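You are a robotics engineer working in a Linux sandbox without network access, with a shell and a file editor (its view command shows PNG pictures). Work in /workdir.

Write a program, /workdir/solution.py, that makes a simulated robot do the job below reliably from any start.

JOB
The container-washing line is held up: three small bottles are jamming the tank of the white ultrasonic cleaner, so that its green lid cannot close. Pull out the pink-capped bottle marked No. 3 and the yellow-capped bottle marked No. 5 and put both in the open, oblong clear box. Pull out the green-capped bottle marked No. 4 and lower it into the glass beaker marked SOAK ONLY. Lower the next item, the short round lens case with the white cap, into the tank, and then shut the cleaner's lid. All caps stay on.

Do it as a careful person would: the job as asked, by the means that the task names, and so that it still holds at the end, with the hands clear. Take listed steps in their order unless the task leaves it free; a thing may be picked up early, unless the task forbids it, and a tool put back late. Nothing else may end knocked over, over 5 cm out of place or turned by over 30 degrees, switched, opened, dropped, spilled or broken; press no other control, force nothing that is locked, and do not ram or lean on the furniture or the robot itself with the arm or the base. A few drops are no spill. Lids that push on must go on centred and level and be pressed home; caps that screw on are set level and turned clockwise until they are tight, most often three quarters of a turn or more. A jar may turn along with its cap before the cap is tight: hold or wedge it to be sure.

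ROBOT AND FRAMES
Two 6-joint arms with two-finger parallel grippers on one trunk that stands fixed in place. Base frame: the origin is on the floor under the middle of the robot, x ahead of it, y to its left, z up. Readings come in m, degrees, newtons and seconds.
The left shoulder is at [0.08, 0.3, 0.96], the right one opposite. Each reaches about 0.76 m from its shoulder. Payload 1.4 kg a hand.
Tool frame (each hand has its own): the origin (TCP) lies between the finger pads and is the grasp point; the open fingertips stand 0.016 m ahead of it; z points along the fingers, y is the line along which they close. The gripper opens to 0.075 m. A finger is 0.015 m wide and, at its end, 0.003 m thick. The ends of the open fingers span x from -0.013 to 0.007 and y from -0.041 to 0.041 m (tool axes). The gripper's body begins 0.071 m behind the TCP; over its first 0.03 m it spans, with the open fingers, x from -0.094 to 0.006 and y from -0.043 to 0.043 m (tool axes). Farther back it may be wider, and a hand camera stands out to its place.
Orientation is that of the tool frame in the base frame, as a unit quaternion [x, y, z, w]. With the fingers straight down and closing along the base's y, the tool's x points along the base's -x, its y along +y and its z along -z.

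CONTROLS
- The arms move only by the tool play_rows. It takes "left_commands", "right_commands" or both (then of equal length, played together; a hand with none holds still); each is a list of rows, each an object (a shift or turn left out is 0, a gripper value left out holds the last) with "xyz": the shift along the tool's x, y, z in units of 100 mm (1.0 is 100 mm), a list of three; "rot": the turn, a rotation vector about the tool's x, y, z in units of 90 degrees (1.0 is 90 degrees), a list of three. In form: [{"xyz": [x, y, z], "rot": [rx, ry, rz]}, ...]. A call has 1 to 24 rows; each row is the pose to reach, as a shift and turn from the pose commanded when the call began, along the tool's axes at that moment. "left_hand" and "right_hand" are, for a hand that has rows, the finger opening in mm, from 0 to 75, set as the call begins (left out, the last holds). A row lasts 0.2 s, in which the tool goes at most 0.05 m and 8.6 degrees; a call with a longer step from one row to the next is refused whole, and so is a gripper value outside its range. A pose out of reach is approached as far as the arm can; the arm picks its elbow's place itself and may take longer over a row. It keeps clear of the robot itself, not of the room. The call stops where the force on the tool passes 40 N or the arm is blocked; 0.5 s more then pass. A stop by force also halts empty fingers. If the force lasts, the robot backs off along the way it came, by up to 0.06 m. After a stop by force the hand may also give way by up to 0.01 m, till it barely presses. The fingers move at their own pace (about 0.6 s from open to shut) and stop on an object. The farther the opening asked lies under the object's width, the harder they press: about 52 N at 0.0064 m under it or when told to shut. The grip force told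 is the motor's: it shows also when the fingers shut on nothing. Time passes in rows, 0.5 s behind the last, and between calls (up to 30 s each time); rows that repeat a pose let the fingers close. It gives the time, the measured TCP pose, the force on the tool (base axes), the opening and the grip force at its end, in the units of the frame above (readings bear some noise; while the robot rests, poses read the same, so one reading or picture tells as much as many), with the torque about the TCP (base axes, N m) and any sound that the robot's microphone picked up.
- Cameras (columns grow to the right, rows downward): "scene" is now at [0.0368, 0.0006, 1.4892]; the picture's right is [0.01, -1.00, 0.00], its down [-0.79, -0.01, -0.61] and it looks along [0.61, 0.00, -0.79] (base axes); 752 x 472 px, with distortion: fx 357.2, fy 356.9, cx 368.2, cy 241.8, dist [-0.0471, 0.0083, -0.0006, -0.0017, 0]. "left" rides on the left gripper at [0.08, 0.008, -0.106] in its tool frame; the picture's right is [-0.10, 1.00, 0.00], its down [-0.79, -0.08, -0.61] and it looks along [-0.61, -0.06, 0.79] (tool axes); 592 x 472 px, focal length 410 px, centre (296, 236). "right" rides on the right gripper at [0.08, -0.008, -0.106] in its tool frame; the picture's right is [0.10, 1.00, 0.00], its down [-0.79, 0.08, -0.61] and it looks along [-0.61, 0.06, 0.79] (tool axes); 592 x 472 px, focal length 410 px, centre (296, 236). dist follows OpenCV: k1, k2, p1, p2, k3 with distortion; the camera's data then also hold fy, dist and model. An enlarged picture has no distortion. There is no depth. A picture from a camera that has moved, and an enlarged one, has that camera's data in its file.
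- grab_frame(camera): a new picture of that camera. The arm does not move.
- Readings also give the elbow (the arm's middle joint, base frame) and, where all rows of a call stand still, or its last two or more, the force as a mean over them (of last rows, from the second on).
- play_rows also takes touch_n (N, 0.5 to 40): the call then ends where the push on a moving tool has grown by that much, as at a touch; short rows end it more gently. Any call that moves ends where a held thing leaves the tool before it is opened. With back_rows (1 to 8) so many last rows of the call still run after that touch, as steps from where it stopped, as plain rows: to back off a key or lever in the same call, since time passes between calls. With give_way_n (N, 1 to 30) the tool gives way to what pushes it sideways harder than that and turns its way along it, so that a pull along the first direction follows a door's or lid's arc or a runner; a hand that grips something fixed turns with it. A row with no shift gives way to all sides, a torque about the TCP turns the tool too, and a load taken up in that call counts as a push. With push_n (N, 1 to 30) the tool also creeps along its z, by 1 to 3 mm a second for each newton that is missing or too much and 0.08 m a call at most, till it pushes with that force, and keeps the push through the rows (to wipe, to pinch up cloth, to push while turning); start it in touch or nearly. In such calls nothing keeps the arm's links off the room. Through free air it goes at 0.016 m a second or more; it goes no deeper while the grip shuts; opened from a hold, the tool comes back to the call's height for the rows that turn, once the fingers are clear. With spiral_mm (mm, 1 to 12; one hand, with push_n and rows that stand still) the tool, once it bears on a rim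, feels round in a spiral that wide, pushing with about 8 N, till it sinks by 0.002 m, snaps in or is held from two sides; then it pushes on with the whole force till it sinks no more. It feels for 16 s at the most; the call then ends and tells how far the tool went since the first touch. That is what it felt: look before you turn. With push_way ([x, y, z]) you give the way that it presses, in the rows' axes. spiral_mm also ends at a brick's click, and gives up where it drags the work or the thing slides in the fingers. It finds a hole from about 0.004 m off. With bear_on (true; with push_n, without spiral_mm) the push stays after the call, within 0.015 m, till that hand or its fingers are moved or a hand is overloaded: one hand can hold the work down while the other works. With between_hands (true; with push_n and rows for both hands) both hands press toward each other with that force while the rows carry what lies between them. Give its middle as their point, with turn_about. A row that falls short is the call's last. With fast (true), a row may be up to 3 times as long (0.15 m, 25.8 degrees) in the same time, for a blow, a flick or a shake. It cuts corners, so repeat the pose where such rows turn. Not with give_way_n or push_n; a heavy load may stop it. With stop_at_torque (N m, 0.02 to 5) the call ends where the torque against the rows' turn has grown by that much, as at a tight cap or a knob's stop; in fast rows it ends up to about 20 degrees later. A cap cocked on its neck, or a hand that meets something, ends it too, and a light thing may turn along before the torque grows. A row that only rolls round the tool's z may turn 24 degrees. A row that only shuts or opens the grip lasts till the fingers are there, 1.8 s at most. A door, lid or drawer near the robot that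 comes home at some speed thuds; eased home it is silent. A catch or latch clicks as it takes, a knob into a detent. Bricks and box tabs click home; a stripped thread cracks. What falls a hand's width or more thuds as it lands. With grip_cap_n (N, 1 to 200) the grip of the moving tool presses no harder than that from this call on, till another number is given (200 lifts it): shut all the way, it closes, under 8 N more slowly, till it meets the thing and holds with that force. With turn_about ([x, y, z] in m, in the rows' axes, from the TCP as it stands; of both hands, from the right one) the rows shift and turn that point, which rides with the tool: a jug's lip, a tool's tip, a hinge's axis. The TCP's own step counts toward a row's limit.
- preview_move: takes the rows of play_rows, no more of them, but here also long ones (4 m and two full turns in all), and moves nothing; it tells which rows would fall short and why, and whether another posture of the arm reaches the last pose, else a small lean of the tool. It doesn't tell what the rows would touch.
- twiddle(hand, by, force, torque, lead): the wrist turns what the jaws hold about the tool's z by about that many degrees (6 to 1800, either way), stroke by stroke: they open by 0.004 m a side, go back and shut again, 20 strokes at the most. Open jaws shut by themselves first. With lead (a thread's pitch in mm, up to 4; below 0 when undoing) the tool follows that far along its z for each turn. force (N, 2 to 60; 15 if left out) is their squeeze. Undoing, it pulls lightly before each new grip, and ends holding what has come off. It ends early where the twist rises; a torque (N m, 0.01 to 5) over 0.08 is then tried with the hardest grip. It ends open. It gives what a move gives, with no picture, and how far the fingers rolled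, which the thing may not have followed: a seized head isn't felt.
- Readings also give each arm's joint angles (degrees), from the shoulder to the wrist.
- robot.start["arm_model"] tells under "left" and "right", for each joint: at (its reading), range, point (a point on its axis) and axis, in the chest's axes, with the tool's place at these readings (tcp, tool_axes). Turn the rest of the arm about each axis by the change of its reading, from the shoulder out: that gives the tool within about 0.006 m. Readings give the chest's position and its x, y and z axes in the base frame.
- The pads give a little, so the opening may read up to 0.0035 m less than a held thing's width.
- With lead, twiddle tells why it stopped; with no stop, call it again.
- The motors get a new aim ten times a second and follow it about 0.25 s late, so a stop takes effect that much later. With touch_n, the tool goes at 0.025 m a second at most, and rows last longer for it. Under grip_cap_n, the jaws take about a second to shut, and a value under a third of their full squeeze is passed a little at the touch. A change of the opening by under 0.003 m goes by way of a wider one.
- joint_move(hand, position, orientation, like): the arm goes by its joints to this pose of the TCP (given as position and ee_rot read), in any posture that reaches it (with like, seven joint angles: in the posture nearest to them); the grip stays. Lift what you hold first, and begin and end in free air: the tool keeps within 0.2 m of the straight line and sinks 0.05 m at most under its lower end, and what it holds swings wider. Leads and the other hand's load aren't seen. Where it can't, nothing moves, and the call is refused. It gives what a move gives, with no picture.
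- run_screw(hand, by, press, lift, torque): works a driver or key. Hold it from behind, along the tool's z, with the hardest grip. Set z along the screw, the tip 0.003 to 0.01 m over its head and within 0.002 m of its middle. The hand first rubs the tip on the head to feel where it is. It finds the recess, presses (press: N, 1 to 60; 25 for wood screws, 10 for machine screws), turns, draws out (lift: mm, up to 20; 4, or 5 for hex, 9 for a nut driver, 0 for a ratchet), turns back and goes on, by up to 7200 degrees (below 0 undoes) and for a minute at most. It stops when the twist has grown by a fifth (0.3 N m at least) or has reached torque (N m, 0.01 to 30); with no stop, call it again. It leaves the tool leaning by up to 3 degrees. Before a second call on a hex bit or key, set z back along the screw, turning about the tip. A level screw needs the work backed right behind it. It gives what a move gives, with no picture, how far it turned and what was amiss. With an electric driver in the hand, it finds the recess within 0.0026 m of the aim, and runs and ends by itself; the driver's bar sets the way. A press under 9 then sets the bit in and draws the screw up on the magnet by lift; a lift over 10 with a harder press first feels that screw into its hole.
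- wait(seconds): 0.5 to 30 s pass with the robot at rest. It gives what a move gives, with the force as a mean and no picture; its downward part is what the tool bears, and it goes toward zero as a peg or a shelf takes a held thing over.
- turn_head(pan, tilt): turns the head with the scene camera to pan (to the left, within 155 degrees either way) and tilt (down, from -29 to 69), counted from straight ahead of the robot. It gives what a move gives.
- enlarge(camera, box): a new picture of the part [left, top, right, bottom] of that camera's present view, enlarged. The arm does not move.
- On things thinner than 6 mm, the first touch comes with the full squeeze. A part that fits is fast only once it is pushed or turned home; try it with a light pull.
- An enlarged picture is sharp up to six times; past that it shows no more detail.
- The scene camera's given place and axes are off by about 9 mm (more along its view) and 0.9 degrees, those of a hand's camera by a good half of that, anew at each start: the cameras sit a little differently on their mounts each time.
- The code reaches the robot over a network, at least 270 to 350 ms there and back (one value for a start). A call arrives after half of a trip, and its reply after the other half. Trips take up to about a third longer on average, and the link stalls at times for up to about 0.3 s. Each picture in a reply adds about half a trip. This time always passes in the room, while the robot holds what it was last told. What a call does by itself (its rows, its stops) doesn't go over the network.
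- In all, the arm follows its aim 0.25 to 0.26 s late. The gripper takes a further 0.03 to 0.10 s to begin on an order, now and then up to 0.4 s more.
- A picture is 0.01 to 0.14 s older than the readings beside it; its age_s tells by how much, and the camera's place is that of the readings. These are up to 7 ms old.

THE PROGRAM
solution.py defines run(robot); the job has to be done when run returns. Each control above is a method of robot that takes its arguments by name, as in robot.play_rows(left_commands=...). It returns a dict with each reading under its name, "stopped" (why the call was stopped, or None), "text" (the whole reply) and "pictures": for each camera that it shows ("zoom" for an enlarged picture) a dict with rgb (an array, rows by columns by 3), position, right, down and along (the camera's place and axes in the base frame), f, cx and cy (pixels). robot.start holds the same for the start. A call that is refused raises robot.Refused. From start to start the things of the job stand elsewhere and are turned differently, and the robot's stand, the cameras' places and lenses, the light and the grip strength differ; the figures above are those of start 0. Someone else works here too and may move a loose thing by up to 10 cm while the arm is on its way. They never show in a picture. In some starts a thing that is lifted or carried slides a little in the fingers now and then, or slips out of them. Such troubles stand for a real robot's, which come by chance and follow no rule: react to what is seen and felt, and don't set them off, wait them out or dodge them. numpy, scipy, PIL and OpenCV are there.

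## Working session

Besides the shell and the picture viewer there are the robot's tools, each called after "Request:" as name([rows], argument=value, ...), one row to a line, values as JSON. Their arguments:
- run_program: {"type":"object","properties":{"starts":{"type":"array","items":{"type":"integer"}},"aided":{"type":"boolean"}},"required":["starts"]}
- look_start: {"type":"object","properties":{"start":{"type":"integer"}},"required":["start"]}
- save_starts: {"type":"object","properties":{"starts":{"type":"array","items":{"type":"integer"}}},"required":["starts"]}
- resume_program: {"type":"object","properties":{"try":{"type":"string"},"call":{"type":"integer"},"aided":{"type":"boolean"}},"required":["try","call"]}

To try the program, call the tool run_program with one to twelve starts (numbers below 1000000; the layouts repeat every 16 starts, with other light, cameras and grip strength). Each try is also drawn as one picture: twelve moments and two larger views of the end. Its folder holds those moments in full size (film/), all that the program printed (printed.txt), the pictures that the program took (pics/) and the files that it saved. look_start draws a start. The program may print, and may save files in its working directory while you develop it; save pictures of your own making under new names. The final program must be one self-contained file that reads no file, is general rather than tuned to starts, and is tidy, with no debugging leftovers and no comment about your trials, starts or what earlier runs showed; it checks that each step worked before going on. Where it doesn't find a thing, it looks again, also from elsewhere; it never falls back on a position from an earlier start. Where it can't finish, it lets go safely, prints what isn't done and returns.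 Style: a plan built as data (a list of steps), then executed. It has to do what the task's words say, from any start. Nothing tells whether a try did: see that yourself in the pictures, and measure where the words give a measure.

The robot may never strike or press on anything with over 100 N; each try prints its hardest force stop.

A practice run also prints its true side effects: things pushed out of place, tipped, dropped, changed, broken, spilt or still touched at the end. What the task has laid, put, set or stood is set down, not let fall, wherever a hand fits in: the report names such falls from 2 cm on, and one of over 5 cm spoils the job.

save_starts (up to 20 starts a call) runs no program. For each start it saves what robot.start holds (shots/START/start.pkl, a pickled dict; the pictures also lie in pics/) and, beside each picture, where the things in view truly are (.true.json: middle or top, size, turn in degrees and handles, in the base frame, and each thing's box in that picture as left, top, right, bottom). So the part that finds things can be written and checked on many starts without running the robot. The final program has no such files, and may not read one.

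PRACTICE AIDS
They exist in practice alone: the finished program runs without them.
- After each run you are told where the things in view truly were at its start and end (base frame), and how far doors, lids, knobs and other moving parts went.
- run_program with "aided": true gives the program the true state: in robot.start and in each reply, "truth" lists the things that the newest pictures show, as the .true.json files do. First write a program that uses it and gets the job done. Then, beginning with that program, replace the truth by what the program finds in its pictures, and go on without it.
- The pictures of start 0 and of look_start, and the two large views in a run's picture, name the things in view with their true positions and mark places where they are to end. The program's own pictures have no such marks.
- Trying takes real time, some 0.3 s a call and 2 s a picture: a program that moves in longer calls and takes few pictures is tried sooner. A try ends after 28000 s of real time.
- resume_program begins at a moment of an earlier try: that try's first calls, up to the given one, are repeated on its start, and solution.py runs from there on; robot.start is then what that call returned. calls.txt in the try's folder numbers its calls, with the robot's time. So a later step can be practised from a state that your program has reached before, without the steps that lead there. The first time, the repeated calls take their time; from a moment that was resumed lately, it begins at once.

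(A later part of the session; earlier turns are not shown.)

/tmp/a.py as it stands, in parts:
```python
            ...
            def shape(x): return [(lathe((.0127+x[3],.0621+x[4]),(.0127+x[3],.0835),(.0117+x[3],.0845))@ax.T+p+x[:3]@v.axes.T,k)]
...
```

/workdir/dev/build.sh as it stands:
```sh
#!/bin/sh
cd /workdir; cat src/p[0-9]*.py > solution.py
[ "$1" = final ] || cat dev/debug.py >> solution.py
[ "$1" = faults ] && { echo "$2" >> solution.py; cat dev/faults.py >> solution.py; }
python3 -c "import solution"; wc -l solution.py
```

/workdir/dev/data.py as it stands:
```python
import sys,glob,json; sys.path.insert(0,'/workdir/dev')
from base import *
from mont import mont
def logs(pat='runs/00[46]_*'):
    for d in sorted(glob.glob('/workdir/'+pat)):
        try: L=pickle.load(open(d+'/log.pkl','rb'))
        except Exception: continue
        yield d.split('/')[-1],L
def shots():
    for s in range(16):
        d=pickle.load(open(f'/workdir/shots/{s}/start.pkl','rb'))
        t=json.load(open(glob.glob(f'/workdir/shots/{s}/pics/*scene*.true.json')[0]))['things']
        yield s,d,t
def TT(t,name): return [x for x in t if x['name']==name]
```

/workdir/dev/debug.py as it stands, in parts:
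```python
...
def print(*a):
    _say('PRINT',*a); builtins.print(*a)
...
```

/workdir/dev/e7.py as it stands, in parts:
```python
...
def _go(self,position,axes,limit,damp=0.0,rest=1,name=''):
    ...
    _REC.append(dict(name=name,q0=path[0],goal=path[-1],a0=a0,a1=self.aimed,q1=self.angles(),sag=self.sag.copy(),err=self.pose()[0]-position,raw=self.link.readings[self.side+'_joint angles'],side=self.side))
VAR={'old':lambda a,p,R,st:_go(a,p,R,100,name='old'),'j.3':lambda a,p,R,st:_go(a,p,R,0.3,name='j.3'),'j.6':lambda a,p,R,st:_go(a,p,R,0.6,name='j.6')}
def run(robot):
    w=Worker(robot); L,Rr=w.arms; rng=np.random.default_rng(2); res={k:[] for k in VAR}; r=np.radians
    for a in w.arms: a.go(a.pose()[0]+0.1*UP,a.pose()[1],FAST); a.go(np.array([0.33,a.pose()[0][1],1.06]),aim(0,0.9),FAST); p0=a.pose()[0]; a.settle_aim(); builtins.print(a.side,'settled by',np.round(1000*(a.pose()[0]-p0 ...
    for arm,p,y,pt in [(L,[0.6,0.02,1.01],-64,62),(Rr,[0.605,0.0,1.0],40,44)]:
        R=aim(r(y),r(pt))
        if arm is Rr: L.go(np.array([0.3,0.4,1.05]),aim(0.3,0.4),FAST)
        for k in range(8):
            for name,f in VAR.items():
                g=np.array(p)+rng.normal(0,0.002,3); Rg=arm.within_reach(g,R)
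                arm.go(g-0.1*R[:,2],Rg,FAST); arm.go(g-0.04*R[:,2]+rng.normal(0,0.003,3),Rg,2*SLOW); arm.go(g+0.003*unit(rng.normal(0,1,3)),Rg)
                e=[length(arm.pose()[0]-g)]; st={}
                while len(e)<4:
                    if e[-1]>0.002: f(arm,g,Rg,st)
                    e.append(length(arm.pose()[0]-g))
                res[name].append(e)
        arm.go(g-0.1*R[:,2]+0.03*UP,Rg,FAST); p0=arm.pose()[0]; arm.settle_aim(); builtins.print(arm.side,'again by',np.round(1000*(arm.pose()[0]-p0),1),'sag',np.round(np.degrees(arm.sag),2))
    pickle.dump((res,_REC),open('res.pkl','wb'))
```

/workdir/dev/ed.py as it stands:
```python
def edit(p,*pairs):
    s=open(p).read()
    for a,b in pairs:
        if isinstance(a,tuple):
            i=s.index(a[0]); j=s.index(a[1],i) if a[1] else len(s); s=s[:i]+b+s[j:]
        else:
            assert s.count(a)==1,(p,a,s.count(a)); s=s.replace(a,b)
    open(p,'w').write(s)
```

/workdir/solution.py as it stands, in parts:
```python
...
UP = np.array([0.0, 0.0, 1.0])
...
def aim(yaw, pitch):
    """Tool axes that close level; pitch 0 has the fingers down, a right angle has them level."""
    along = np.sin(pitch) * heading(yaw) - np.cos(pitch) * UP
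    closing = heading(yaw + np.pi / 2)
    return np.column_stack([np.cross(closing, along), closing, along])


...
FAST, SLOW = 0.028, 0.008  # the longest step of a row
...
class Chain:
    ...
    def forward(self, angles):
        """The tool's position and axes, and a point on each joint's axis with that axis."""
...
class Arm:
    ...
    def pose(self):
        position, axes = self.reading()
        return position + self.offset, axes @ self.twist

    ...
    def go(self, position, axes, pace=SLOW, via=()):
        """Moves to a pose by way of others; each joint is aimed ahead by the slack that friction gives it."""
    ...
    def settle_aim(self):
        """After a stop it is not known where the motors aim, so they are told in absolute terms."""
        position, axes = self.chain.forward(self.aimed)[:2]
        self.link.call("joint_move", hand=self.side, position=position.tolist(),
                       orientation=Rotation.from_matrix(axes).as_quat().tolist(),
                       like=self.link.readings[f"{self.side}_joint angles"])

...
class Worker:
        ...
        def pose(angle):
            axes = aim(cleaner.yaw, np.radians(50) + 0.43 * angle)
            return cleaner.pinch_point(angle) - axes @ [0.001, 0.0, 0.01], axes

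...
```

Request:
run_program(starts=[144,151], aided=true)

```text
start 144: the program ran to its end; ended at 642 s after 269 calls; force stops 0; side effects: none; picture: runs/019_start144/film.png
truly, at the start (base frame, m): travel bottle middle [0.6, 0.088, 0.902], turned -90.0 degrees; travel box middle [0.493, 0.336, 0.83], turned 35.0 degrees; travel bottle middle [0.6, 0.04, 0.902], turned -90.0 degrees; travel bottle middle [0.6, -0.008, 0.902], turned -90.0 degrees; soaking beaker middle [0.588, -0.207, 0.847], turned 70.0 degrees; ultrasonic cleaner middle [0.602, 0.04, 0.859], turned -90.0 degrees; ultrasonic cleaner lid middle [0.667, 0.04, 0.99], turned to 88.0 degrees (shut 0.0, open 105.0); dial middle [0.47, -0.33, 0.848], turned to 0.0 degrees (shut 0.0, open 355.0); kitchen timer middle [0.47, -0.33, 0.817], turned -90.0 degrees; ultrasonic cleaner time key middle [0.532, 0.084, 0.853], slid to -0.0 (shut 0.0, open 0.002); sponge middle [0.47, 0.54, 0.816]; lens case cap middle [0.44, -0.04, 0.833], turned -90.0 degrees; travel bottle cap middle [0.6, 0.088, 0.935], turned -90.0 degrees; kitchen roll middle [0.7, -0.33, 0.915], turned -90.0 degrees; spray bottle trigger middle [0.663, 0.42, 1.025], turned to -0.0 degrees (shut 0.0, open 20.0); ultrasonic cleaner start key middle [0.532, -0.004, 0.853], slid to -0.0 (shut 0.0, open 0.002)
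truly, at the end (base frame, m): travel bottle middle [0.6, 0.088, 0.902], turned -90.0 degrees; travel box middle [0.493, 0.336, 0.83], turned 35.0 degrees; travel bottle middle [0.6, 0.04, 0.902], turned -90.0 degrees; travel bottle middle [0.6, -0.008, 0.902], turned -90.0 degrees; soaking beaker middle [0.588, -0.207, 0.847], turned 70.0 degrees; ultrasonic cleaner middle [0.602, 0.04, 0.859], turned -90.0 degrees; ultrasonic cleaner lid middle [0.667, 0.04, 0.99], turned to 88.0 degrees (shut 0.0, open 105.0); travel bottle cap middle [0.6, -0.008, 0.935], turned -90.0 degrees; travel bottle cap middle [0.6, 0.04, 0.935], turned -90.0 degrees; travel bottle cap middle [0.6, 0.088, 0.935], turned -90.0 degrees; ultrasonic cleaner start key middle [0.532, -0.004, 0.853], slid to -0.0 (shut 0.0, open 0.002); ultrasonic cleaner time key middle [0.532, 0.084, 0.853], slid to -0.0 (shut 0.0, open 0.002); lens case cap middle [0.44, -0.04, 0.833], turned -90.0 degrees; ultrasonic cleaner plug middle [0.788, -0.2, 0.96], turned -90.0 degrees; sponge middle [0.47, 0.54, 0.816]; ultrasonic cleaner cord middle [0.746, -0.14, 0.827]
truly, parts that move: ultrasonic cleaner lid turns from 0 (shut) to 105 (open) degrees: 88 at the start, 88 to 88 on the way, 88 at the end; dial turns from 0 (shut) to 355 (open) degrees: 0 at the start, 0 to 0 on the way, 0 at the end; ultrasonic cleaner time key slides from 0 (shut) to 2 (open) mm: -0 at the start, -0 to -0 on the way, -0 at the end; spray bottle trigger turns from 0 (shut) to 20 (open) degrees: -0 at the start, -0 to -0 on the way, -0 at the end; ultrasonic cleaner start key slides from 0 (shut) to 2 (open) mm: -0 at the start, -0 to -0 on the way, -0 at the end

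start 151: the program ran to its end; ended at 594 s after 255 calls; force stops 0; side effects: none; picture: runs/019_start151/film.png
truly, at the start (base frame, m): travel bottle middle [0.6, 0.038, 0.902], turned -90.0 degrees; travel box middle [0.573, 0.305, 0.83], turned -89.0 degrees; travel bottle middle [0.6, -0.01, 0.902], turned -90.0 degrees; travel bottle middle [0.6, -0.058, 0.902], turned -90.0 degrees; soaking beaker middle [0.419, -0.245, 0.847], turned -178.0 degrees; lens case middle [0.44, -0.09, 0.818], turned -90.0 degrees; ultrasonic cleaner middle [0.602, -0.01, 0.859], turned -90.0 degrees; ultrasonic cleaner lid middle [0.667, -0.01, 0.99], turned to 88.0 degrees (shut 0.0, open 105.0); dial middle [0.47, -0.38, 0.848], turned to 0.0 degrees (shut 0.0, open 355.0); kitchen timer middle [0.47, -0.38, 0.817], turned -90.0 degrees; sponge middle [0.47, 0.49, 0.816]; lens case cap middle [0.44, -0.09, 0.833], turned -90.0 degrees; ultrasonic cleaner time key middle [0.532, 0.034, 0.853], slid to -0.0 (shut 0.0, open 0.002); spray bottle trigger middle [0.663, 0.37, 1.025], turned to -0.0 degrees (shut 0.0, open 20.0); spray bottle middle [0.7, 0.37, 0.935], turned 0.0 degrees; travel bottle cap middle [0.6, 0.038, 0.935], turned -90.0 degrees
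truly, at the end (base frame, m): travel bottle middle [0.6, 0.038, 0.902], turned -90.0 degrees; travel box middle [0.573, 0.305, 0.83], turned -89.0 degrees; travel bottle middle [0.6, -0.01, 0.902], turned -90.0 degrees; travel bottle middle [0.6, -0.058, 0.902], turned -90.0 degrees; soaking beaker middle [0.419, -0.245, 0.847], turned -178.0 degrees; ultrasonic cleaner middle [0.602, -0.01, 0.859], turned -90.0 degrees; ultrasonic cleaner lid middle [0.667, -0.01, 0.99], turned to 88.0 degrees (shut 0.0, open 105.0); travel bottle cap middle [0.6, -0.058, 0.935], turned -90.0 degrees; travel bottle cap middle [0.6, -0.01, 0.935], turned -90.0 degrees; travel bottle cap middle [0.6, 0.038, 0.935], turned -90.0 degrees; ultrasonic cleaner start key middle [0.532, -0.054, 0.853], slid to -0.0 (shut 0.0, open 0.002); ultrasonic cleaner time key middle [0.532, 0.034, 0.853], slid to -0.0 (shut 0.0, open 0.002); lens case cap middle [0.44, -0.09, 0.833], turned -90.0 degrees; sponge middle [0.47, 0.49, 0.816]; ultrasonic cleaner plug middle [0.788, -0.25, 0.96], turned -90.0 degrees; ultrasonic cleaner cord middle [0.746, -0.19, 0.827]
truly, parts that move: ultrasonic cleaner lid turns from 0 (shut) to 105 (open) degrees: 88 at the start, 88 to 88 on the way, 88 at the end; dial turns from 0 (shut) to 355 (open) degrees: 0 at the start, 0 to 0 on the way, 0 at the end; ultrasonic cleaner time key slides from 0 (shut) to 2 (open) mm: -0 at the start, -0 to -0 on the way, -0 at the end; spray bottle trigger turns from 0 (shut) to 20 (open) degrees: -0 at the start, -0 to -0 on the way, -0 at the end; ultrasonic cleaner start key slides from 0 (shut) to 2 (open) mm: -0 at the start, -0 to -0 on the way, -0 at the end
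```

```bash
cd /workdir; cat > /tmp/r.py <<'E'
import pickle,glob,sys,numpy as np
np.set_printoptions(suppress=True,linewidth=220,precision=1,floatmode='fixed')
A={}; D=np.degrees
for d in sorted(glob.glob('/workdir/runs/'+sys.argv[1])):
    r,rec=pickle.load(open(d+'/res.pkl','rb'))
    for k,v in r.items():
        v=np.array(v)*1000
        for p in range(2): A.setdefault((p,k),[]).append(v[8*p:8*p+8])
    big=sorted([m for m in rec if m['side']=='right'],key=lambda m:-np.linalg.norm(m['err']))[:6]
    for m in big: print(d[-3:],m['name'],'need',D(m['goal']-m['q0'])[1:4],'moved',D(m['q1']-m['q0'])[1:4],'lead0',D(m['a0']-m['q0'])[1:4],'lead1',D(m['a1']-m['q1'])[1:4],'sag',D(m['sag'])[1:4],'err',1000*m['err'],'elbow %.1f raw %.1f'%(D(m['q1'][2]),m['raw'][3]))
for (p,k),v in sorted(A.items()):
    v=np.vstack(v); v=v[v[:,0]>2]; print(p,k,len(v),'mean',v.mean(0),'max',v.max(0))
E
python3 /tmp/r.py '019*'
```

```text
144 dls need [0.2 0.1 0.1] moved [ 1.2  0.9 -0.1] lead0 [ 0.9 -0.6  0.1] lead1 [-0.3  0.0  0.2] sag [ 0.1 -0.2 -0.3] err [ -0.1  -0.9 -16.2] elbow 37.1 raw 37.0
144 dls need [0.1 0.3 0.5] moved [0.4 2.0 0.7] lead0 [ 0.5  0.5 -0.5] lead1 [ 0.1 -0.1 -0.1] sag [ 0.5 -0.8  0.5] err [ -4.5  -0.5 -15.0] elbow 38.6 raw 38.5
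144 dls need [-0.1  0.5  0.7] moved [0.3 1.6 1.1] lead0 [-0.3  1.8 -1.0] lead1 [-0.6  0.0  0.2] sag [ 0.4 -0.5 -0.0] err [ -3.8  -1.0 -12.5] elbow 38.5 raw 38.5
144 dls need [-0.3 -0.4 -0.2] moved [ 0.1 -3.0  0.4] lead0 [ 0.3  0.5 -0.3] lead1 [-1.5  2.1 -1.3] sag [ 0.2 -0.3  0.1] err [ 3.5  0.6 11.2] elbow 34.4 raw 34.1
144 j.3 need [-0.5  1.1  0.6] moved [-0.9  2.6  1.3] lead0 [ 0.4  0.4 -0.3] lead1 [-0.7 -0.5  0.0] sag [ 0.2 -0.3 -0.1] err [-4.5 -3.5 -8.2] elbow 38.0 raw 37.9
144 dls need [-0.2 -0.1  0.2] moved [-0.6 -1.2  0.8] lead0 [-0.9  0.4 -0.4] lead1 [-0.7  0.6 -0.0] sag [ 0.2 -0.3  0.1] err [ 1.1 -1.6  9.7] elbow 36.6 raw 36.5
151 dls need [0.4 0.3 0.0] moved [ 0.6  2.6 -0.5] lead0 [ 0.0 -1.4  0.6] lead1 [ 0.9 -2.0  1.1] sag [-0.2  0.5 -0.7] err [ -2.9  -0.7 -16.2] elbow 38.0 raw 37.7
151 dls need [0.6 0.8 0.6] moved [1.2 2.0 0.6] lead0 [-0.8  1.1 -0.8] lead1 [ 0.2 -0.5  0.6] sag [ 0.1 -0.0 -0.1] err [ -3.1   0.1 -14.9] elbow 37.3 raw 37.5
151 dls need [-0.4 -0.1  0.1] moved [-0.5 -1.9  0.2] lead0 [-1.0  0.4 -0.6] lead1 [-0.8  1.1 -0.8] sag [ 0.1 -0.0 -0.1] err [ 3.4  0.1 13.4] elbow 35.3 raw 35.7
151 dls need [-0.1 -0.7 -0.8] moved [-0.8 -1.3 -0.9] lead0 [-0.7 -0.6  0.6] lead1 [-0.2  0.1 -0.1] sag [ 0.1 -0.3 -0.3] err [ 0.6  0.5 11.9] elbow 36.5 raw 36.5
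151 j.3 need [ 0.4  1.5 -1.4] moved [ 1.3  1.8 -1.3] lead0 [-0.5  0.8 -0.5] lead1 [-0.0  0.4 -0.3] sag [ 0.0  0.0 -0.4] err [  0.1  -1.2 -11.5] elbow 37.1 raw 37.6
151 dls need [0.8 0.4 0.2] moved [0.8 1.5 1.1] lead0 [-0.2  0.1 -0.1] lead1 [ 0.7 -0.1 -0.0] sag [ 0.1 -0.3 -0.3] err [-5.4 -1.4 -9.7] elbow 38.1 raw 38.1
0 dls 16 mean [3.7 5.0 4.1 5.3] max [ 5.1  8.9  9.0 10.0]
0 j.3 15 mean [3.7 3.1 2.5 1.4] max [6.9 7.4 8.5 3.5]
0 old 15 mean [3.8 5.2 4.0 3.0] max [ 5.8  9.8 11.5  6.7]
1 dls 14 mean [4.0 7.2 6.9 7.8] max [ 7.6 16.3 15.2 16.5]
1 j.3 13 mean [4.7 4.7 3.8 3.4] max [ 8.1 10.9 11.6 10.7]
1 old 14 mean [4.3 5.0 4.0 4.3] max [ 9.1 11.2  7.9 10.1]
```

```bash
cd /workdir; python3 - <<'E'
import sys; sys.path.insert(0,'dev')
from ed import edit
edit('dev/e7.py',
("'dls':lambda a,p,R,st:_go(a,p,R,0.3,0.03,name='dls')}","'j.6':lambda a,p,R,st:_go(a,p,R,0.6,name='j.6')}"),
("aim(0,0.9),FAST)\n    for arm","aim(0,0.9),FAST); p0=a.pose()[0]; a.settle_aim(); builtins.print(a.side,'settled by',np.round(1000*(a.pose()[0]-p0),1),'from aim',np.round(1000*(a.pose()[0]-a.chain.forward(a.aimed)[0]),1))\n    for arm"),
("        arm.go(g-0.1*R[:,2]+0.03*UP,Rg,FAST)\n","        arm.go(g-0.1*R[:,2]+0.03*UP,Rg,FAST); p0=arm.pose()[0]; arm.settle_aim(); builtins.print(arm.side,'again by',np.round(1000*(arm.pose()[0]-p0),1),'sag',np.round(np.degrees(arm.sag),2))\n"))
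E
dev/build.sh; cat dev/e7.py >> solution.py; python3 -c "import solution"
```

```text
1598 solution.py
```

Request:
run_program(starts=[144,151], aided=true)

```text
start 144: the program ran to its end; ended at 605 s after 266 calls; force stops 0; side effects: none; picture: runs/020_start144/film.png
truly, at the start (base frame, m): travel bottle middle [0.6, 0.088, 0.902], turned -90.0 degrees; travel box middle [0.493, 0.336, 0.83], turned 35.0 degrees; travel bottle middle [0.6, 0.04, 0.902], turned -90.0 degrees; travel bottle middle [0.6, -0.008, 0.902], turned -90.0 degrees; soaking beaker middle [0.588, -0.207, 0.847], turned 70.0 degrees; ultrasonic cleaner middle [0.602, 0.04, 0.859], turned -90.0 degrees; ultrasonic cleaner lid middle [0.667, 0.04, 0.99], turned to 88.0 degrees (shut 0.0, open 105.0); dial middle [0.47, -0.33, 0.848], turned to 0.0 degrees (shut 0.0, open 355.0); kitchen timer middle [0.47, -0.33, 0.817], turned -90.0 degrees; ultrasonic cleaner time key middle [0.532, 0.084, 0.853], slid to -0.0 (shut 0.0, open 0.002); sponge middle [0.47, 0.54, 0.816]; lens case cap middle [0.44, -0.04, 0.833], turned -90.0 degrees; travel bottle cap middle [0.6, 0.088, 0.935], turned -90.0 degrees; kitchen roll middle [0.7, -0.33, 0.915], turned -90.0 degrees; spray bottle trigger middle [0.663, 0.42, 1.025], turned to -0.0 degrees (shut 0.0, open 20.0); ultrasonic cleaner start key middle [0.532, -0.004, 0.853], slid to -0.0 (shut 0.0, open 0.002)
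truly, at the end (base frame, m): travel bottle middle [0.6, 0.088, 0.902], turned -90.0 degrees; travel box middle [0.493, 0.336, 0.83], turned 35.0 degrees; travel bottle middle [0.6, 0.04, 0.902], turned -90.0 degrees; travel bottle middle [0.6, -0.008, 0.902], turned -90.0 degrees; soaking beaker middle [0.588, -0.207, 0.847], turned 70.0 degrees; ultrasonic cleaner middle [0.602, 0.04, 0.859], turned -90.0 degrees; ultrasonic cleaner lid middle [0.667, 0.04, 0.99], turned to 88.0 degrees (shut 0.0, open 105.0); travel bottle cap middle [0.6, -0.008, 0.935], turned -90.0 degrees; travel bottle cap middle [0.6, 0.04, 0.935], turned -90.0 degrees; travel bottle cap middle [0.6, 0.088, 0.935], turned -90.0 degrees; ultrasonic cleaner start key middle [0.532, -0.004, 0.853], slid to -0.0 (shut 0.0, open 0.002); ultrasonic cleaner time key middle [0.532, 0.084, 0.853], slid to -0.0 (shut 0.0, open 0.002); lens case cap middle [0.44, -0.04, 0.833], turned -90.0 degrees; ultrasonic cleaner plug middle [0.788, -0.2, 0.96], turned -90.0 degrees; sponge middle [0.47, 0.54, 0.816]; ultrasonic cleaner cord middle [0.746, -0.14, 0.827]
truly, parts that move: ultrasonic cleaner lid turns from 0 (shut) to 105 (open) degrees: 88 at the start, 88 to 88 on the way, 88 at the end; dial turns from 0 (shut) to 355 (open) degrees: 0 at the start, 0 to 0 on the way, 0 at the end; ultrasonic cleaner time key slides from 0 (shut) to 2 (open) mm: -0 at the start, -0 to -0 on the way, -0 at the end; spray bottle trigger turns from 0 (shut) to 20 (open) degrees: -0 at the start, -0 to -0 on the way, -0 at the end; ultrasonic cleaner start key slides from 0 (shut) to 2 (open) mm: -0 at the start, -0 to -0 on the way, -0 at the end
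left settled by [0.  0.2 0. ] from aim [-1.3 -0.3 -1.3]
right settled by [-0.3 -0.6 -0.2] from aim [-0.1  0.4  0.3]
left again by [-0.1 -0.2  2.4] sag [-0.01 -0.18  0.4  -0.31  0.19  0.1 ]
right again by [-0.2 -0.3  4.2] sag [0.01 0.03 0.19 0.02 0.11 0.01]

start 151: the program ran to its end; ended at 568 s after 250 calls; force stops 0; side effects: none; picture: runs/020_start151/film.png
truly, at the start (base frame, m): travel bottle middle [0.6, 0.038, 0.902], turned -90.0 degrees; travel box middle [0.573, 0.305, 0.83], turned -89.0 degrees; travel bottle middle [0.6, -0.01, 0.902], turned -90.0 degrees; travel bottle middle [0.6, -0.058, 0.902], turned -90.0 degrees; soaking beaker middle [0.419, -0.245, 0.847], turned -178.0 degrees; lens case middle [0.44, -0.09, 0.818], turned -90.0 degrees; ultrasonic cleaner middle [0.602, -0.01, 0.859], turned -90.0 degrees; ultrasonic cleaner lid middle [0.667, -0.01, 0.99], turned to 88.0 degrees (shut 0.0, open 105.0); dial middle [0.47, -0.38, 0.848], turned to 0.0 degrees (shut 0.0, open 355.0); kitchen timer middle [0.47, -0.38, 0.817], turned -90.0 degrees; sponge middle [0.47, 0.49, 0.816]; lens case cap middle [0.44, -0.09, 0.833], turned -90.0 degrees; ultrasonic cleaner time key middle [0.532, 0.034, 0.853], slid to -0.0 (shut 0.0, open 0.002); spray bottle trigger middle [0.663, 0.37, 1.025], turned to -0.0 degrees (shut 0.0, open 20.0); spray bottle middle [0.7, 0.37, 0.935], turned 0.0 degrees; travel bottle cap middle [0.6, 0.038, 0.935], turned -90.0 degrees
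truly, at the end (base frame, m): travel bottle middle [0.6, 0.038, 0.902], turned -90.0 degrees; travel box middle [0.573, 0.305, 0.83], turned -89.0 degrees; travel bottle middle [0.6, -0.01, 0.902], turned -90.0 degrees; travel bottle middle [0.6, -0.058, 0.902], turned -90.0 degrees; soaking beaker middle [0.419, -0.245, 0.847], turned -178.0 degrees; ultrasonic cleaner middle [0.602, -0.01, 0.859], turned -90.0 degrees; ultrasonic cleaner lid middle [0.667, -0.01, 0.99], turned to 88.0 degrees (shut 0.0, open 105.0); travel bottle cap middle [0.6, -0.058, 0.935], turned -90.0 degrees; travel bottle cap middle [0.6, -0.01, 0.935], turned -90.0 degrees; travel bottle cap middle [0.6, 0.038, 0.935], turned -90.0 degrees; ultrasonic cleaner start key middle [0.532, -0.054, 0.853], slid to -0.0 (shut 0.0, open 0.002); ultrasonic cleaner time key middle [0.532, 0.034, 0.853], slid to -0.0 (shut 0.0, open 0.002); lens case cap middle [0.44, -0.09, 0.833], turned -90.0 degrees; sponge middle [0.47, 0.49, 0.816]; ultrasonic cleaner plug middle [0.788, -0.25, 0.96], turned -90.0 degrees; ultrasonic cleaner cord middle [0.746, -0.19, 0.827]
truly, parts that move: ultrasonic cleaner lid turns from 0 (shut) to 105 (open) degrees: 88 at the start, 88 to 88 on the way, 88 at the end; dial turns from 0 (shut) to 355 (open) degrees: 0 at the start, 0 to 0 on the way, 0 at the end; ultrasonic cleaner time key slides from 0 (shut) to 2 (open) mm: -0 at the start, -0 to -0 on the way, -0 at the end; spray bottle trigger turns from 0 (shut) to 20 (open) degrees: -0 at the start, -0 to -0 on the way, -0 at the end; ultrasonic cleaner start key slides from 0 (shut) to 2 (open) mm: -0 at the start, -0 to -0 on the way, -0 at the end
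left settled by [0.7 1.1 0.2] from aim [-0.3 -0.2  0.9]
right settled by [ 0.  -0.1  0. ] from aim [-1.   0.2  0.8]
left again by [-0.1  0.   0.5] sag [ 0.    0.14 -0.23 -0.03  0.02 -0.08]
right again by [ 0.  -0.9  4.5] sag [ 0.08 -0.62  1.   -0.55  0.13  0.11]
```

```bash
cd /workdir; python3 /tmp/r.py '020*'
```

```text
144 j.6 need [ 1.0  1.3 -0.1] moved [ 1.5  3.7 -0.4] lead0 [-0.2  1.0 -0.7] lead1 [-0.0 -1.4  0.8] sag [ 0.3 -0.4 -0.0] err [ -4.5  -1.3 -21.5] elbow 38.7 raw 38.4
144 j.6 need [-0.3 -0.2 -0.4] moved [-1.3 -1.4 -0.2] lead0 [-1.5  0.9 -0.9] lead1 [-0.2  1.0 -0.7] sag [ 0.3 -0.4 -0.0] err [ 0.8  1.3 18.7] elbow 34.9 raw 34.6
144 old need [-0.0  1.0 -0.4] moved [ 0.7  2.0 -0.7] lead0 [ 0.6  0.4 -0.3] lead1 [-0.1  0.4 -0.7] sag [ 0.4 -0.7  0.4] err [ -0.8  -0.3 -13.6] elbow 37.7 raw 37.9
144 old need [-0.0  1.1 -1.2] moved [ 0.8  1.8 -1.5] lead0 [ 0.6 -0.0 -0.0] lead1 [-0.2  0.3 -0.4] sag [ 0.2 -0.3  0.2] err [ -0.4   0.7 -12.9] elbow 37.7 raw 37.8
144 old need [-0.8 -0.8  0.4] moved [-0.5 -3.7  1.7] lead0 [-0.2  0.3 -0.4] lead1 [-1.5  2.6 -1.1] sag [ 0.2 -0.3  0.2] err [ 1.2  1.4 12.8] elbow 34.0 raw 34.4
144 j.3 need [-0.6  0.1 -0.7] moved [-0.5 -2.1  0.0] lead0 [ 0.4 -0.4 -0.1] lead1 [-1.2  1.7 -1.2] sag [ 0.2 -0.4 -0.1] err [ 3.0 -0.7 12.2] elbow 34.3 raw 34.1
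151 old need [-0.6 -0.4 -0.6] moved [-0.8 -1.7 -0.8] lead0 [ 0.1  0.2 -0.0] lead1 [-0.8  0.5 -0.3] sag [ 0.1  0.1 -0.1] err [ 2.9  1.1 12.0] elbow 35.1 raw 35.5
151 old need [ 0.2  0.2 -0.1] moved [0.8 0.6 0.5] lead0 [ 0.9 -0.6  0.5] lead1 [ 0.1  0.2 -0.0] sag [ 0.1  0.1 -0.1] err [ -2.3  -1.3 -10.5] elbow 36.8 raw 37.5
151 j.6 need [-0.9  1.5  0.8] moved [-0.8  2.4  1.5] lead0 [ 0.6 -0.1  0.1] lead1 [-0.8 -0.5  0.4] sag [-0.1  0.4 -0.6] err [-3.4 -2.4 -8.2] elbow 37.2 raw 37.6
151 j.3 need [-0.6  0.3  0.5] moved [-1.2  2.2  0.3] lead0 [-1.3  0.9 -0.8] lead1 [-0.2 -1.4  0.9] sag [-0.0  0.2 -0.1] err [-4.2 -0.6 -6.1] elbow 38.7 raw 38.6
151 old need [-0.2  0.0 -0.1] moved [-0.9 -0.3  0.4] lead0 [ 1.3 -1.5  0.7] lead1 [-0.1 -1.2  0.3] sag [-0.2  0.4 -0.4] err [-1.5 -0.4  7.3] elbow 36.7 raw 37.2
151 j.6 need [ 0.0 -0.6  0.2] moved [-0.5 -1.0  0.5] lead0 [-0.6 -0.5  0.1] lead1 [-0.1 -0.9  0.7] sag [-0.3  0.6 -0.5] err [ 0.5 -1.8  7.2] elbow 36.6 raw 36.7
0 j.3 15 mean [3.7 2.7 2.3 3.3] max [ 4.8  5.9  5.9 11.8]
0 j.6 16 mean [4.1 3.9 2.9 2.6] max [7.1 8.3 7.5 6.0]
0 old 14 mean [3.8 4.5 3.7 3.5] max [7.0 9.8 8.1 8.4]
1 j.3 13 mean [4.2 4.1 3.3 2.1] max [ 8.7  8.1 12.6  3.9]
1 j.6 15 mean [4.2 4.3 4.6 4.8] max [ 7.7  9.2 18.8 22.0]
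1 old 16 mean [4.8 4.3 4.4 4.0] max [ 9.4 13.6 12.9 12.5]
```

```bash
cd /workdir; awk '$1>240' runs/017_start157/trace.txt | grep -vE "find (cleaner|clear|beaker|pink|yellow|green)" | cut -c1-175 | head -60
```

```text
 243.0   go right [ 0.46  -0.225  0.93 ] yaw 14 pitch 38 err [ 0.3 -0.3  3.9] w 0.0319 call 142
 248.7   go right [ 0.27 -0.42  1.  ] yaw -25 pitch 25 err [-2.3  1.   0.5] w 0.0319 call 143
 248.7 find lens case True v81 q0.71 [ 0.4829 -0.1424  0.8   ] err [-7.0, -2.0, 0.0] tilt 0/0  0.2s
 248.7 find lens case True v86 q0.71 [ 0.4829 -0.1424  0.8   ] err [-7.0, -2.0, 0.0] tilt 0/0  0.3s
 248.7   grasp lens case ('right', 0.7, 0.034, 0.0) table None 0.6s
 248.7 PRINT fault belief lens case [0.018 0.039 0.   ]
 248.7 PRINT fault slide lens case
 267.1   go right [ 0.448 -0.08   0.89 ] yaw -24 pitch 46 err [-1.   2.6 -2.9] w 0.0569 call 158
 267.1 PRINT Trouble (lower the lens case into the tank): the lens case is not where it was seen
 273.0   go right [ 0.421 -0.066  0.945] yaw -24 pitch 46 err [-1.   1.8  1.1] w 0.0653 call 161
 280.1   go right [ 0.27 -0.42  1.  ] yaw -25 pitch 25 err [ 1.  -0.8 -0.9] w 0.0653 call 163
 281.3 find lens case True v92 q0.67 [ 0.4829 -0.1424  0.8   ] err [-7.0, -2.0, 0.0] tilt 0/0  1.9s
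 281.3 find lens case True v97 q0.71 [ 0.4829 -0.1424  0.8   ] err [-7.0, -2.0, 0.0] tilt 0/0  0.3s
 281.3   grasp lens case ('right', 0.82, 0.034, 0.0) table None 0.7s
 298.0   go right [ 0.555 -0.096  1.045] yaw 22 pitch 52 err [3.  0.9 3.7] w 0.0653 call 176
 298.0   correct right v98 q0.82 [ 1.8 -2.9 -5. ] [-0.1  0.1  0. ] off [ -5.  -8. -11.] [ 0.5  2.8 -2.1]
 301.0 PRINT Trouble (lower the lens case into the tank): the right arm cannot take the pose at [ 0.45 -0.1   1.04]
 306.3   go right [ 0.53  -0.11   1.098] yaw 22 pitch 53 err [-1.  -0.3  2.3] w 0.0652 call 180
 314.3   go right [ 0.27 -0.42  1.  ] yaw -25 pitch 25 err [-1.   0.1  0.2] w 0.0652 call 182
 315.4 find lens case True v103 q0.71 [ 0.4829 -0.1424  0.8   ] err [-7.0, -2.0, 0.0] tilt 0/0  0.3s
 315.4 find lens case True v108 q0.70 [ 0.4829 -0.1424  0.8   ] err [-7.0, -2.0, 0.0] tilt 0/0  0.3s
 315.4   grasp lens case ('right', 1.16, 0.033, 0.005) table None 0.7s
 330.7   go right [ 0.555 -0.096  1.045] yaw 22 pitch 52 err [2.7 0.  0.4] w 0.0652 call 195
 330.7   correct right v109 q0.83 [ 0.2 -0.2  0.1] [ 0.  -0.  -0.1] off [ -5.  -8. -11.] [ 0.5  2.7 -2.1]
 334.0 PRINT Trouble (lower the lens case into the tank): the right arm cannot take the pose at [ 0.48 -0.09  1.05]
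 339.6   go right [ 0.528 -0.108  1.1  ] yaw 22 pitch 52 err [-0.7  0.  -0.5] w 0.0652 call 199
 347.6   go right [ 0.27 -0.42  1.  ] yaw -25 pitch 25 err [-1.6  0.3 -0. ] w 0.0652 call 201
 348.7 find lens case True v114 q0.70 [ 0.4829 -0.1424  0.8   ] err [-7.0, -2.0, 0.0] tilt 0/0  0.2s
 348.7 find lens case True v119 q0.71 [ 0.4829 -0.1424  0.8   ] err [-7.0, -2.0, 0.0] tilt 0/0  0.2s
 348.7   grasp lens case ('right', 1.2, 0.034, 0.0) table None 0.6s
 363.6   go right [ 0.555 -0.096  1.045] yaw 22 pitch 52 err [ 1.4  0.4 -0.3] w 0.0652 call 214
 363.6   correct right v120 q0.83 [0.2 0.1 0.1] [ 0.  -0.1 -0. ] off [ -5.  -8. -11.] [ 0.5  2.6 -2.1]
 375.1   go right [ 0.43  -0.119  0.89 ] yaw -24 pitch 46 err [-2.7 -0.4 -4.9] w 0.0568 call 218
 375.1   correct right v121 q0.59 [-2.2 -5.1  9. ] [-0.  0. -0.] off [ -7. -13.  -2.] [ 0.5  2.6 -2.1]
 377.9   go right [ 0.457 -0.131  0.862] yaw -24 pitch 46 err [ 1.3 -0.2  0.9] w 0.0568 call 220
 377.9   correct right v122 q0.57 [-2.1  4.8 -1.4] [-0. -0. -0.] off [-9. -8. -3.] [ 0.5  2.6 -2.1]
 381.6   go right [ 0.483 -0.142  0.834] yaw -24 pitch 46 err [1.1 0.1 1. ] w 0.0568 call 222
 387.5   go right [ 0.485 -0.142  0.839] yaw -24 pitch 46 err [-0.8  1.   1. ] w 0.0418 call 225
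 391.5 PRINT fault drop lens case foot [-0.1592 -0.0813  0.0388]
 396.3 PRINT Trouble (lower the lens case into the tank): the arm was stopped: (made up) the held thing left
 403.7   go right [ 0.459 -0.13   0.933] yaw -24 pitch 46 err [0.4 1.7 7.7] w 0.0079 call 232
 409.5   go right [ 0.27 -0.42  1.  ] yaw -25 pitch 25 err [ 0.3  0.3 -0.5] w 0.0079 call 233
 410.6 TRUE MOVE lens case [0.49, -0.14, 0.818] -> [0.515, -0.183, 0.817] -90.0 -142.0 84
 410.6 find lens case True v130 q0.46 [ 0.4994 -0.1698  0.8155] err [-8.0, -3.0, 2.0] tilt 84/79  6.0s
 410.6 find lens case True v138 q0.40 [ 0.4979 -0.1702  0.8159] err [-7.0, -2.0, 1.0] tilt 84/84  6.0s
 410.6   grasp lens case ('right', 5.27, 0.008, 0.003) table 18 3.4s
 444.8   go right [ 0.555 -0.096  1.045] yaw 22 pitch 52 err [ 2.7 -0.1 -2.1] w 0.0079 call 255
 444.8   correct right v142 q0.83 [ 4.2  0.  -7.9] [-0.   0.1  0.1] off [ -5.  -8. -11.] [ 0.5  2.7 -2.1]
 448.0 PRINT Trouble (lower the lens case into the tank): the right arm cannot take the pose at [ 0.48 -0.12  1.03]
 453.5   go right [ 0.532 -0.107  1.089] yaw 22 pitch 51 err [-0.5 -0.1 -1.3] w 0.0517 call 259
 461.3   go right [ 0.27 -0.42  1.  ] yaw -25 pitch 25 err [-1.2  0.   0.1] w 0.0517 call 261
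 462.4 find lens case True v150 q0.43 [ 0.4978 -0.1702  0.8159] err [-7.0, -2.0, 1.0] tilt 84/84  7.4s
 462.4 find lens case True v158 q0.42 [ 0.4986 -0.1697  0.816 ] err [-7.0, -2.0, 1.0] tilt 84/84  7.0s
 462.4   grasp lens case ('right', 5.87, 0.008, 0.003) table 18 6.7s
 502.8   go right [ 0.555 -0.096  1.045] yaw 22 pitch 52 err [ 2.3  0.8 -1.2] w 0.0517 call 283
 502.8   correct right v162 q0.84 [-0.4  0.4  0.3] [ 0.  -0.2 -0.1] off [ -5.  -7. -11.] [ 0.6  2.6 -2.1]
 506.2 PRINT Trouble (lower the lens case into the tank): the right arm cannot take the pose at [ 0.48 -0.13  1.04]
 511.5   go right [ 0.527 -0.107  1.099] yaw 22 pitch 52 err [-0.8  0.8  0.2] w 0.0522 call 287
 519.6   go right [ 0.27 -0.42  1.  ] yaw -25 pitch 25 err [-0.9  0.6 -0.4] w 0.0522 call 289
 520.8 PRINT Not done: lower the lens case into the tank; check that everything is in its place; shut the cleaner's lid
```

```bash
cd /workdir; ls -la runs/017_start157/ | head -12; cat > /tmp/v.py <<'E'
import sys; sys.path.insert(0,'/workdir/dev')
from lib import *
import os
d='/workdir/runs/017_start157/ov/'
ims=[cv2.imread(d+'%03d.jpg'%i) for i in (127,121,122)]
print([i.shape for i in ims if i is not None])
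a=ims[0]; h=472
cv2.imwrite('/tmp/m.png',np.hstack([cv2.resize(i,(int(i.shape[1]*h/i.shape[0]),h)) for i in ims[:2]]))
E
python3 /tmp/v.py; grep -n "v12[3-9]\|v130" runs/017_start157/trace.txt | cut -c1-120
```

```text
total 1324
drwxr-xr-x  3 agent agent    4096 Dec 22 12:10 .
drwxr-xr-x 81 agent agent    4096 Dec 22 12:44 ..
-rw-r--r--  1 agent agent    5995 Jan  1  1970 calls.txt
-rw-r--r--  1 agent agent 1213072 Jan  1  1970 film.png
-rw-r--r--  1 agent agent       5 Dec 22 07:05 motion.pkl
drwxr-xr-x  2 agent agent    4096 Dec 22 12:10 ov
-rw-r--r--  1 agent agent     798 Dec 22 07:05 printed.txt
-rw-r--r--  1 agent agent   83859 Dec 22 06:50 solution.py
-rw-r--r--  1 agent agent   22558 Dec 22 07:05 trace.txt
[(472, 752, 3), (472, 592, 3), (472, 592, 3)]
204: 410.6 find cleaner True v124 q0.81 [ 0.6415 -0.0606  0.8   ] err [-11.0, -1.0, 0.0] tilt 0/0 lid 88.2 0.1s
205: 410.6 find clear box True v125 q0.73 [0.6219 0.1625 0.8   ] err [-12.0, -1.0, 1.0] tilt 0/0  0.0s
206: 410.6 find beaker True v126 q0.67 [ 0.4591 -0.2249  0.8   ] err [-5.0, -2.0, 1.0] tilt 0/0  0.0s
207: 410.6 find lens case True v130 q0.46 [ 0.4994 -0.1698  0.8155] err [-8.0, -3.0, 2.0] tilt 84/79  6.0s
```

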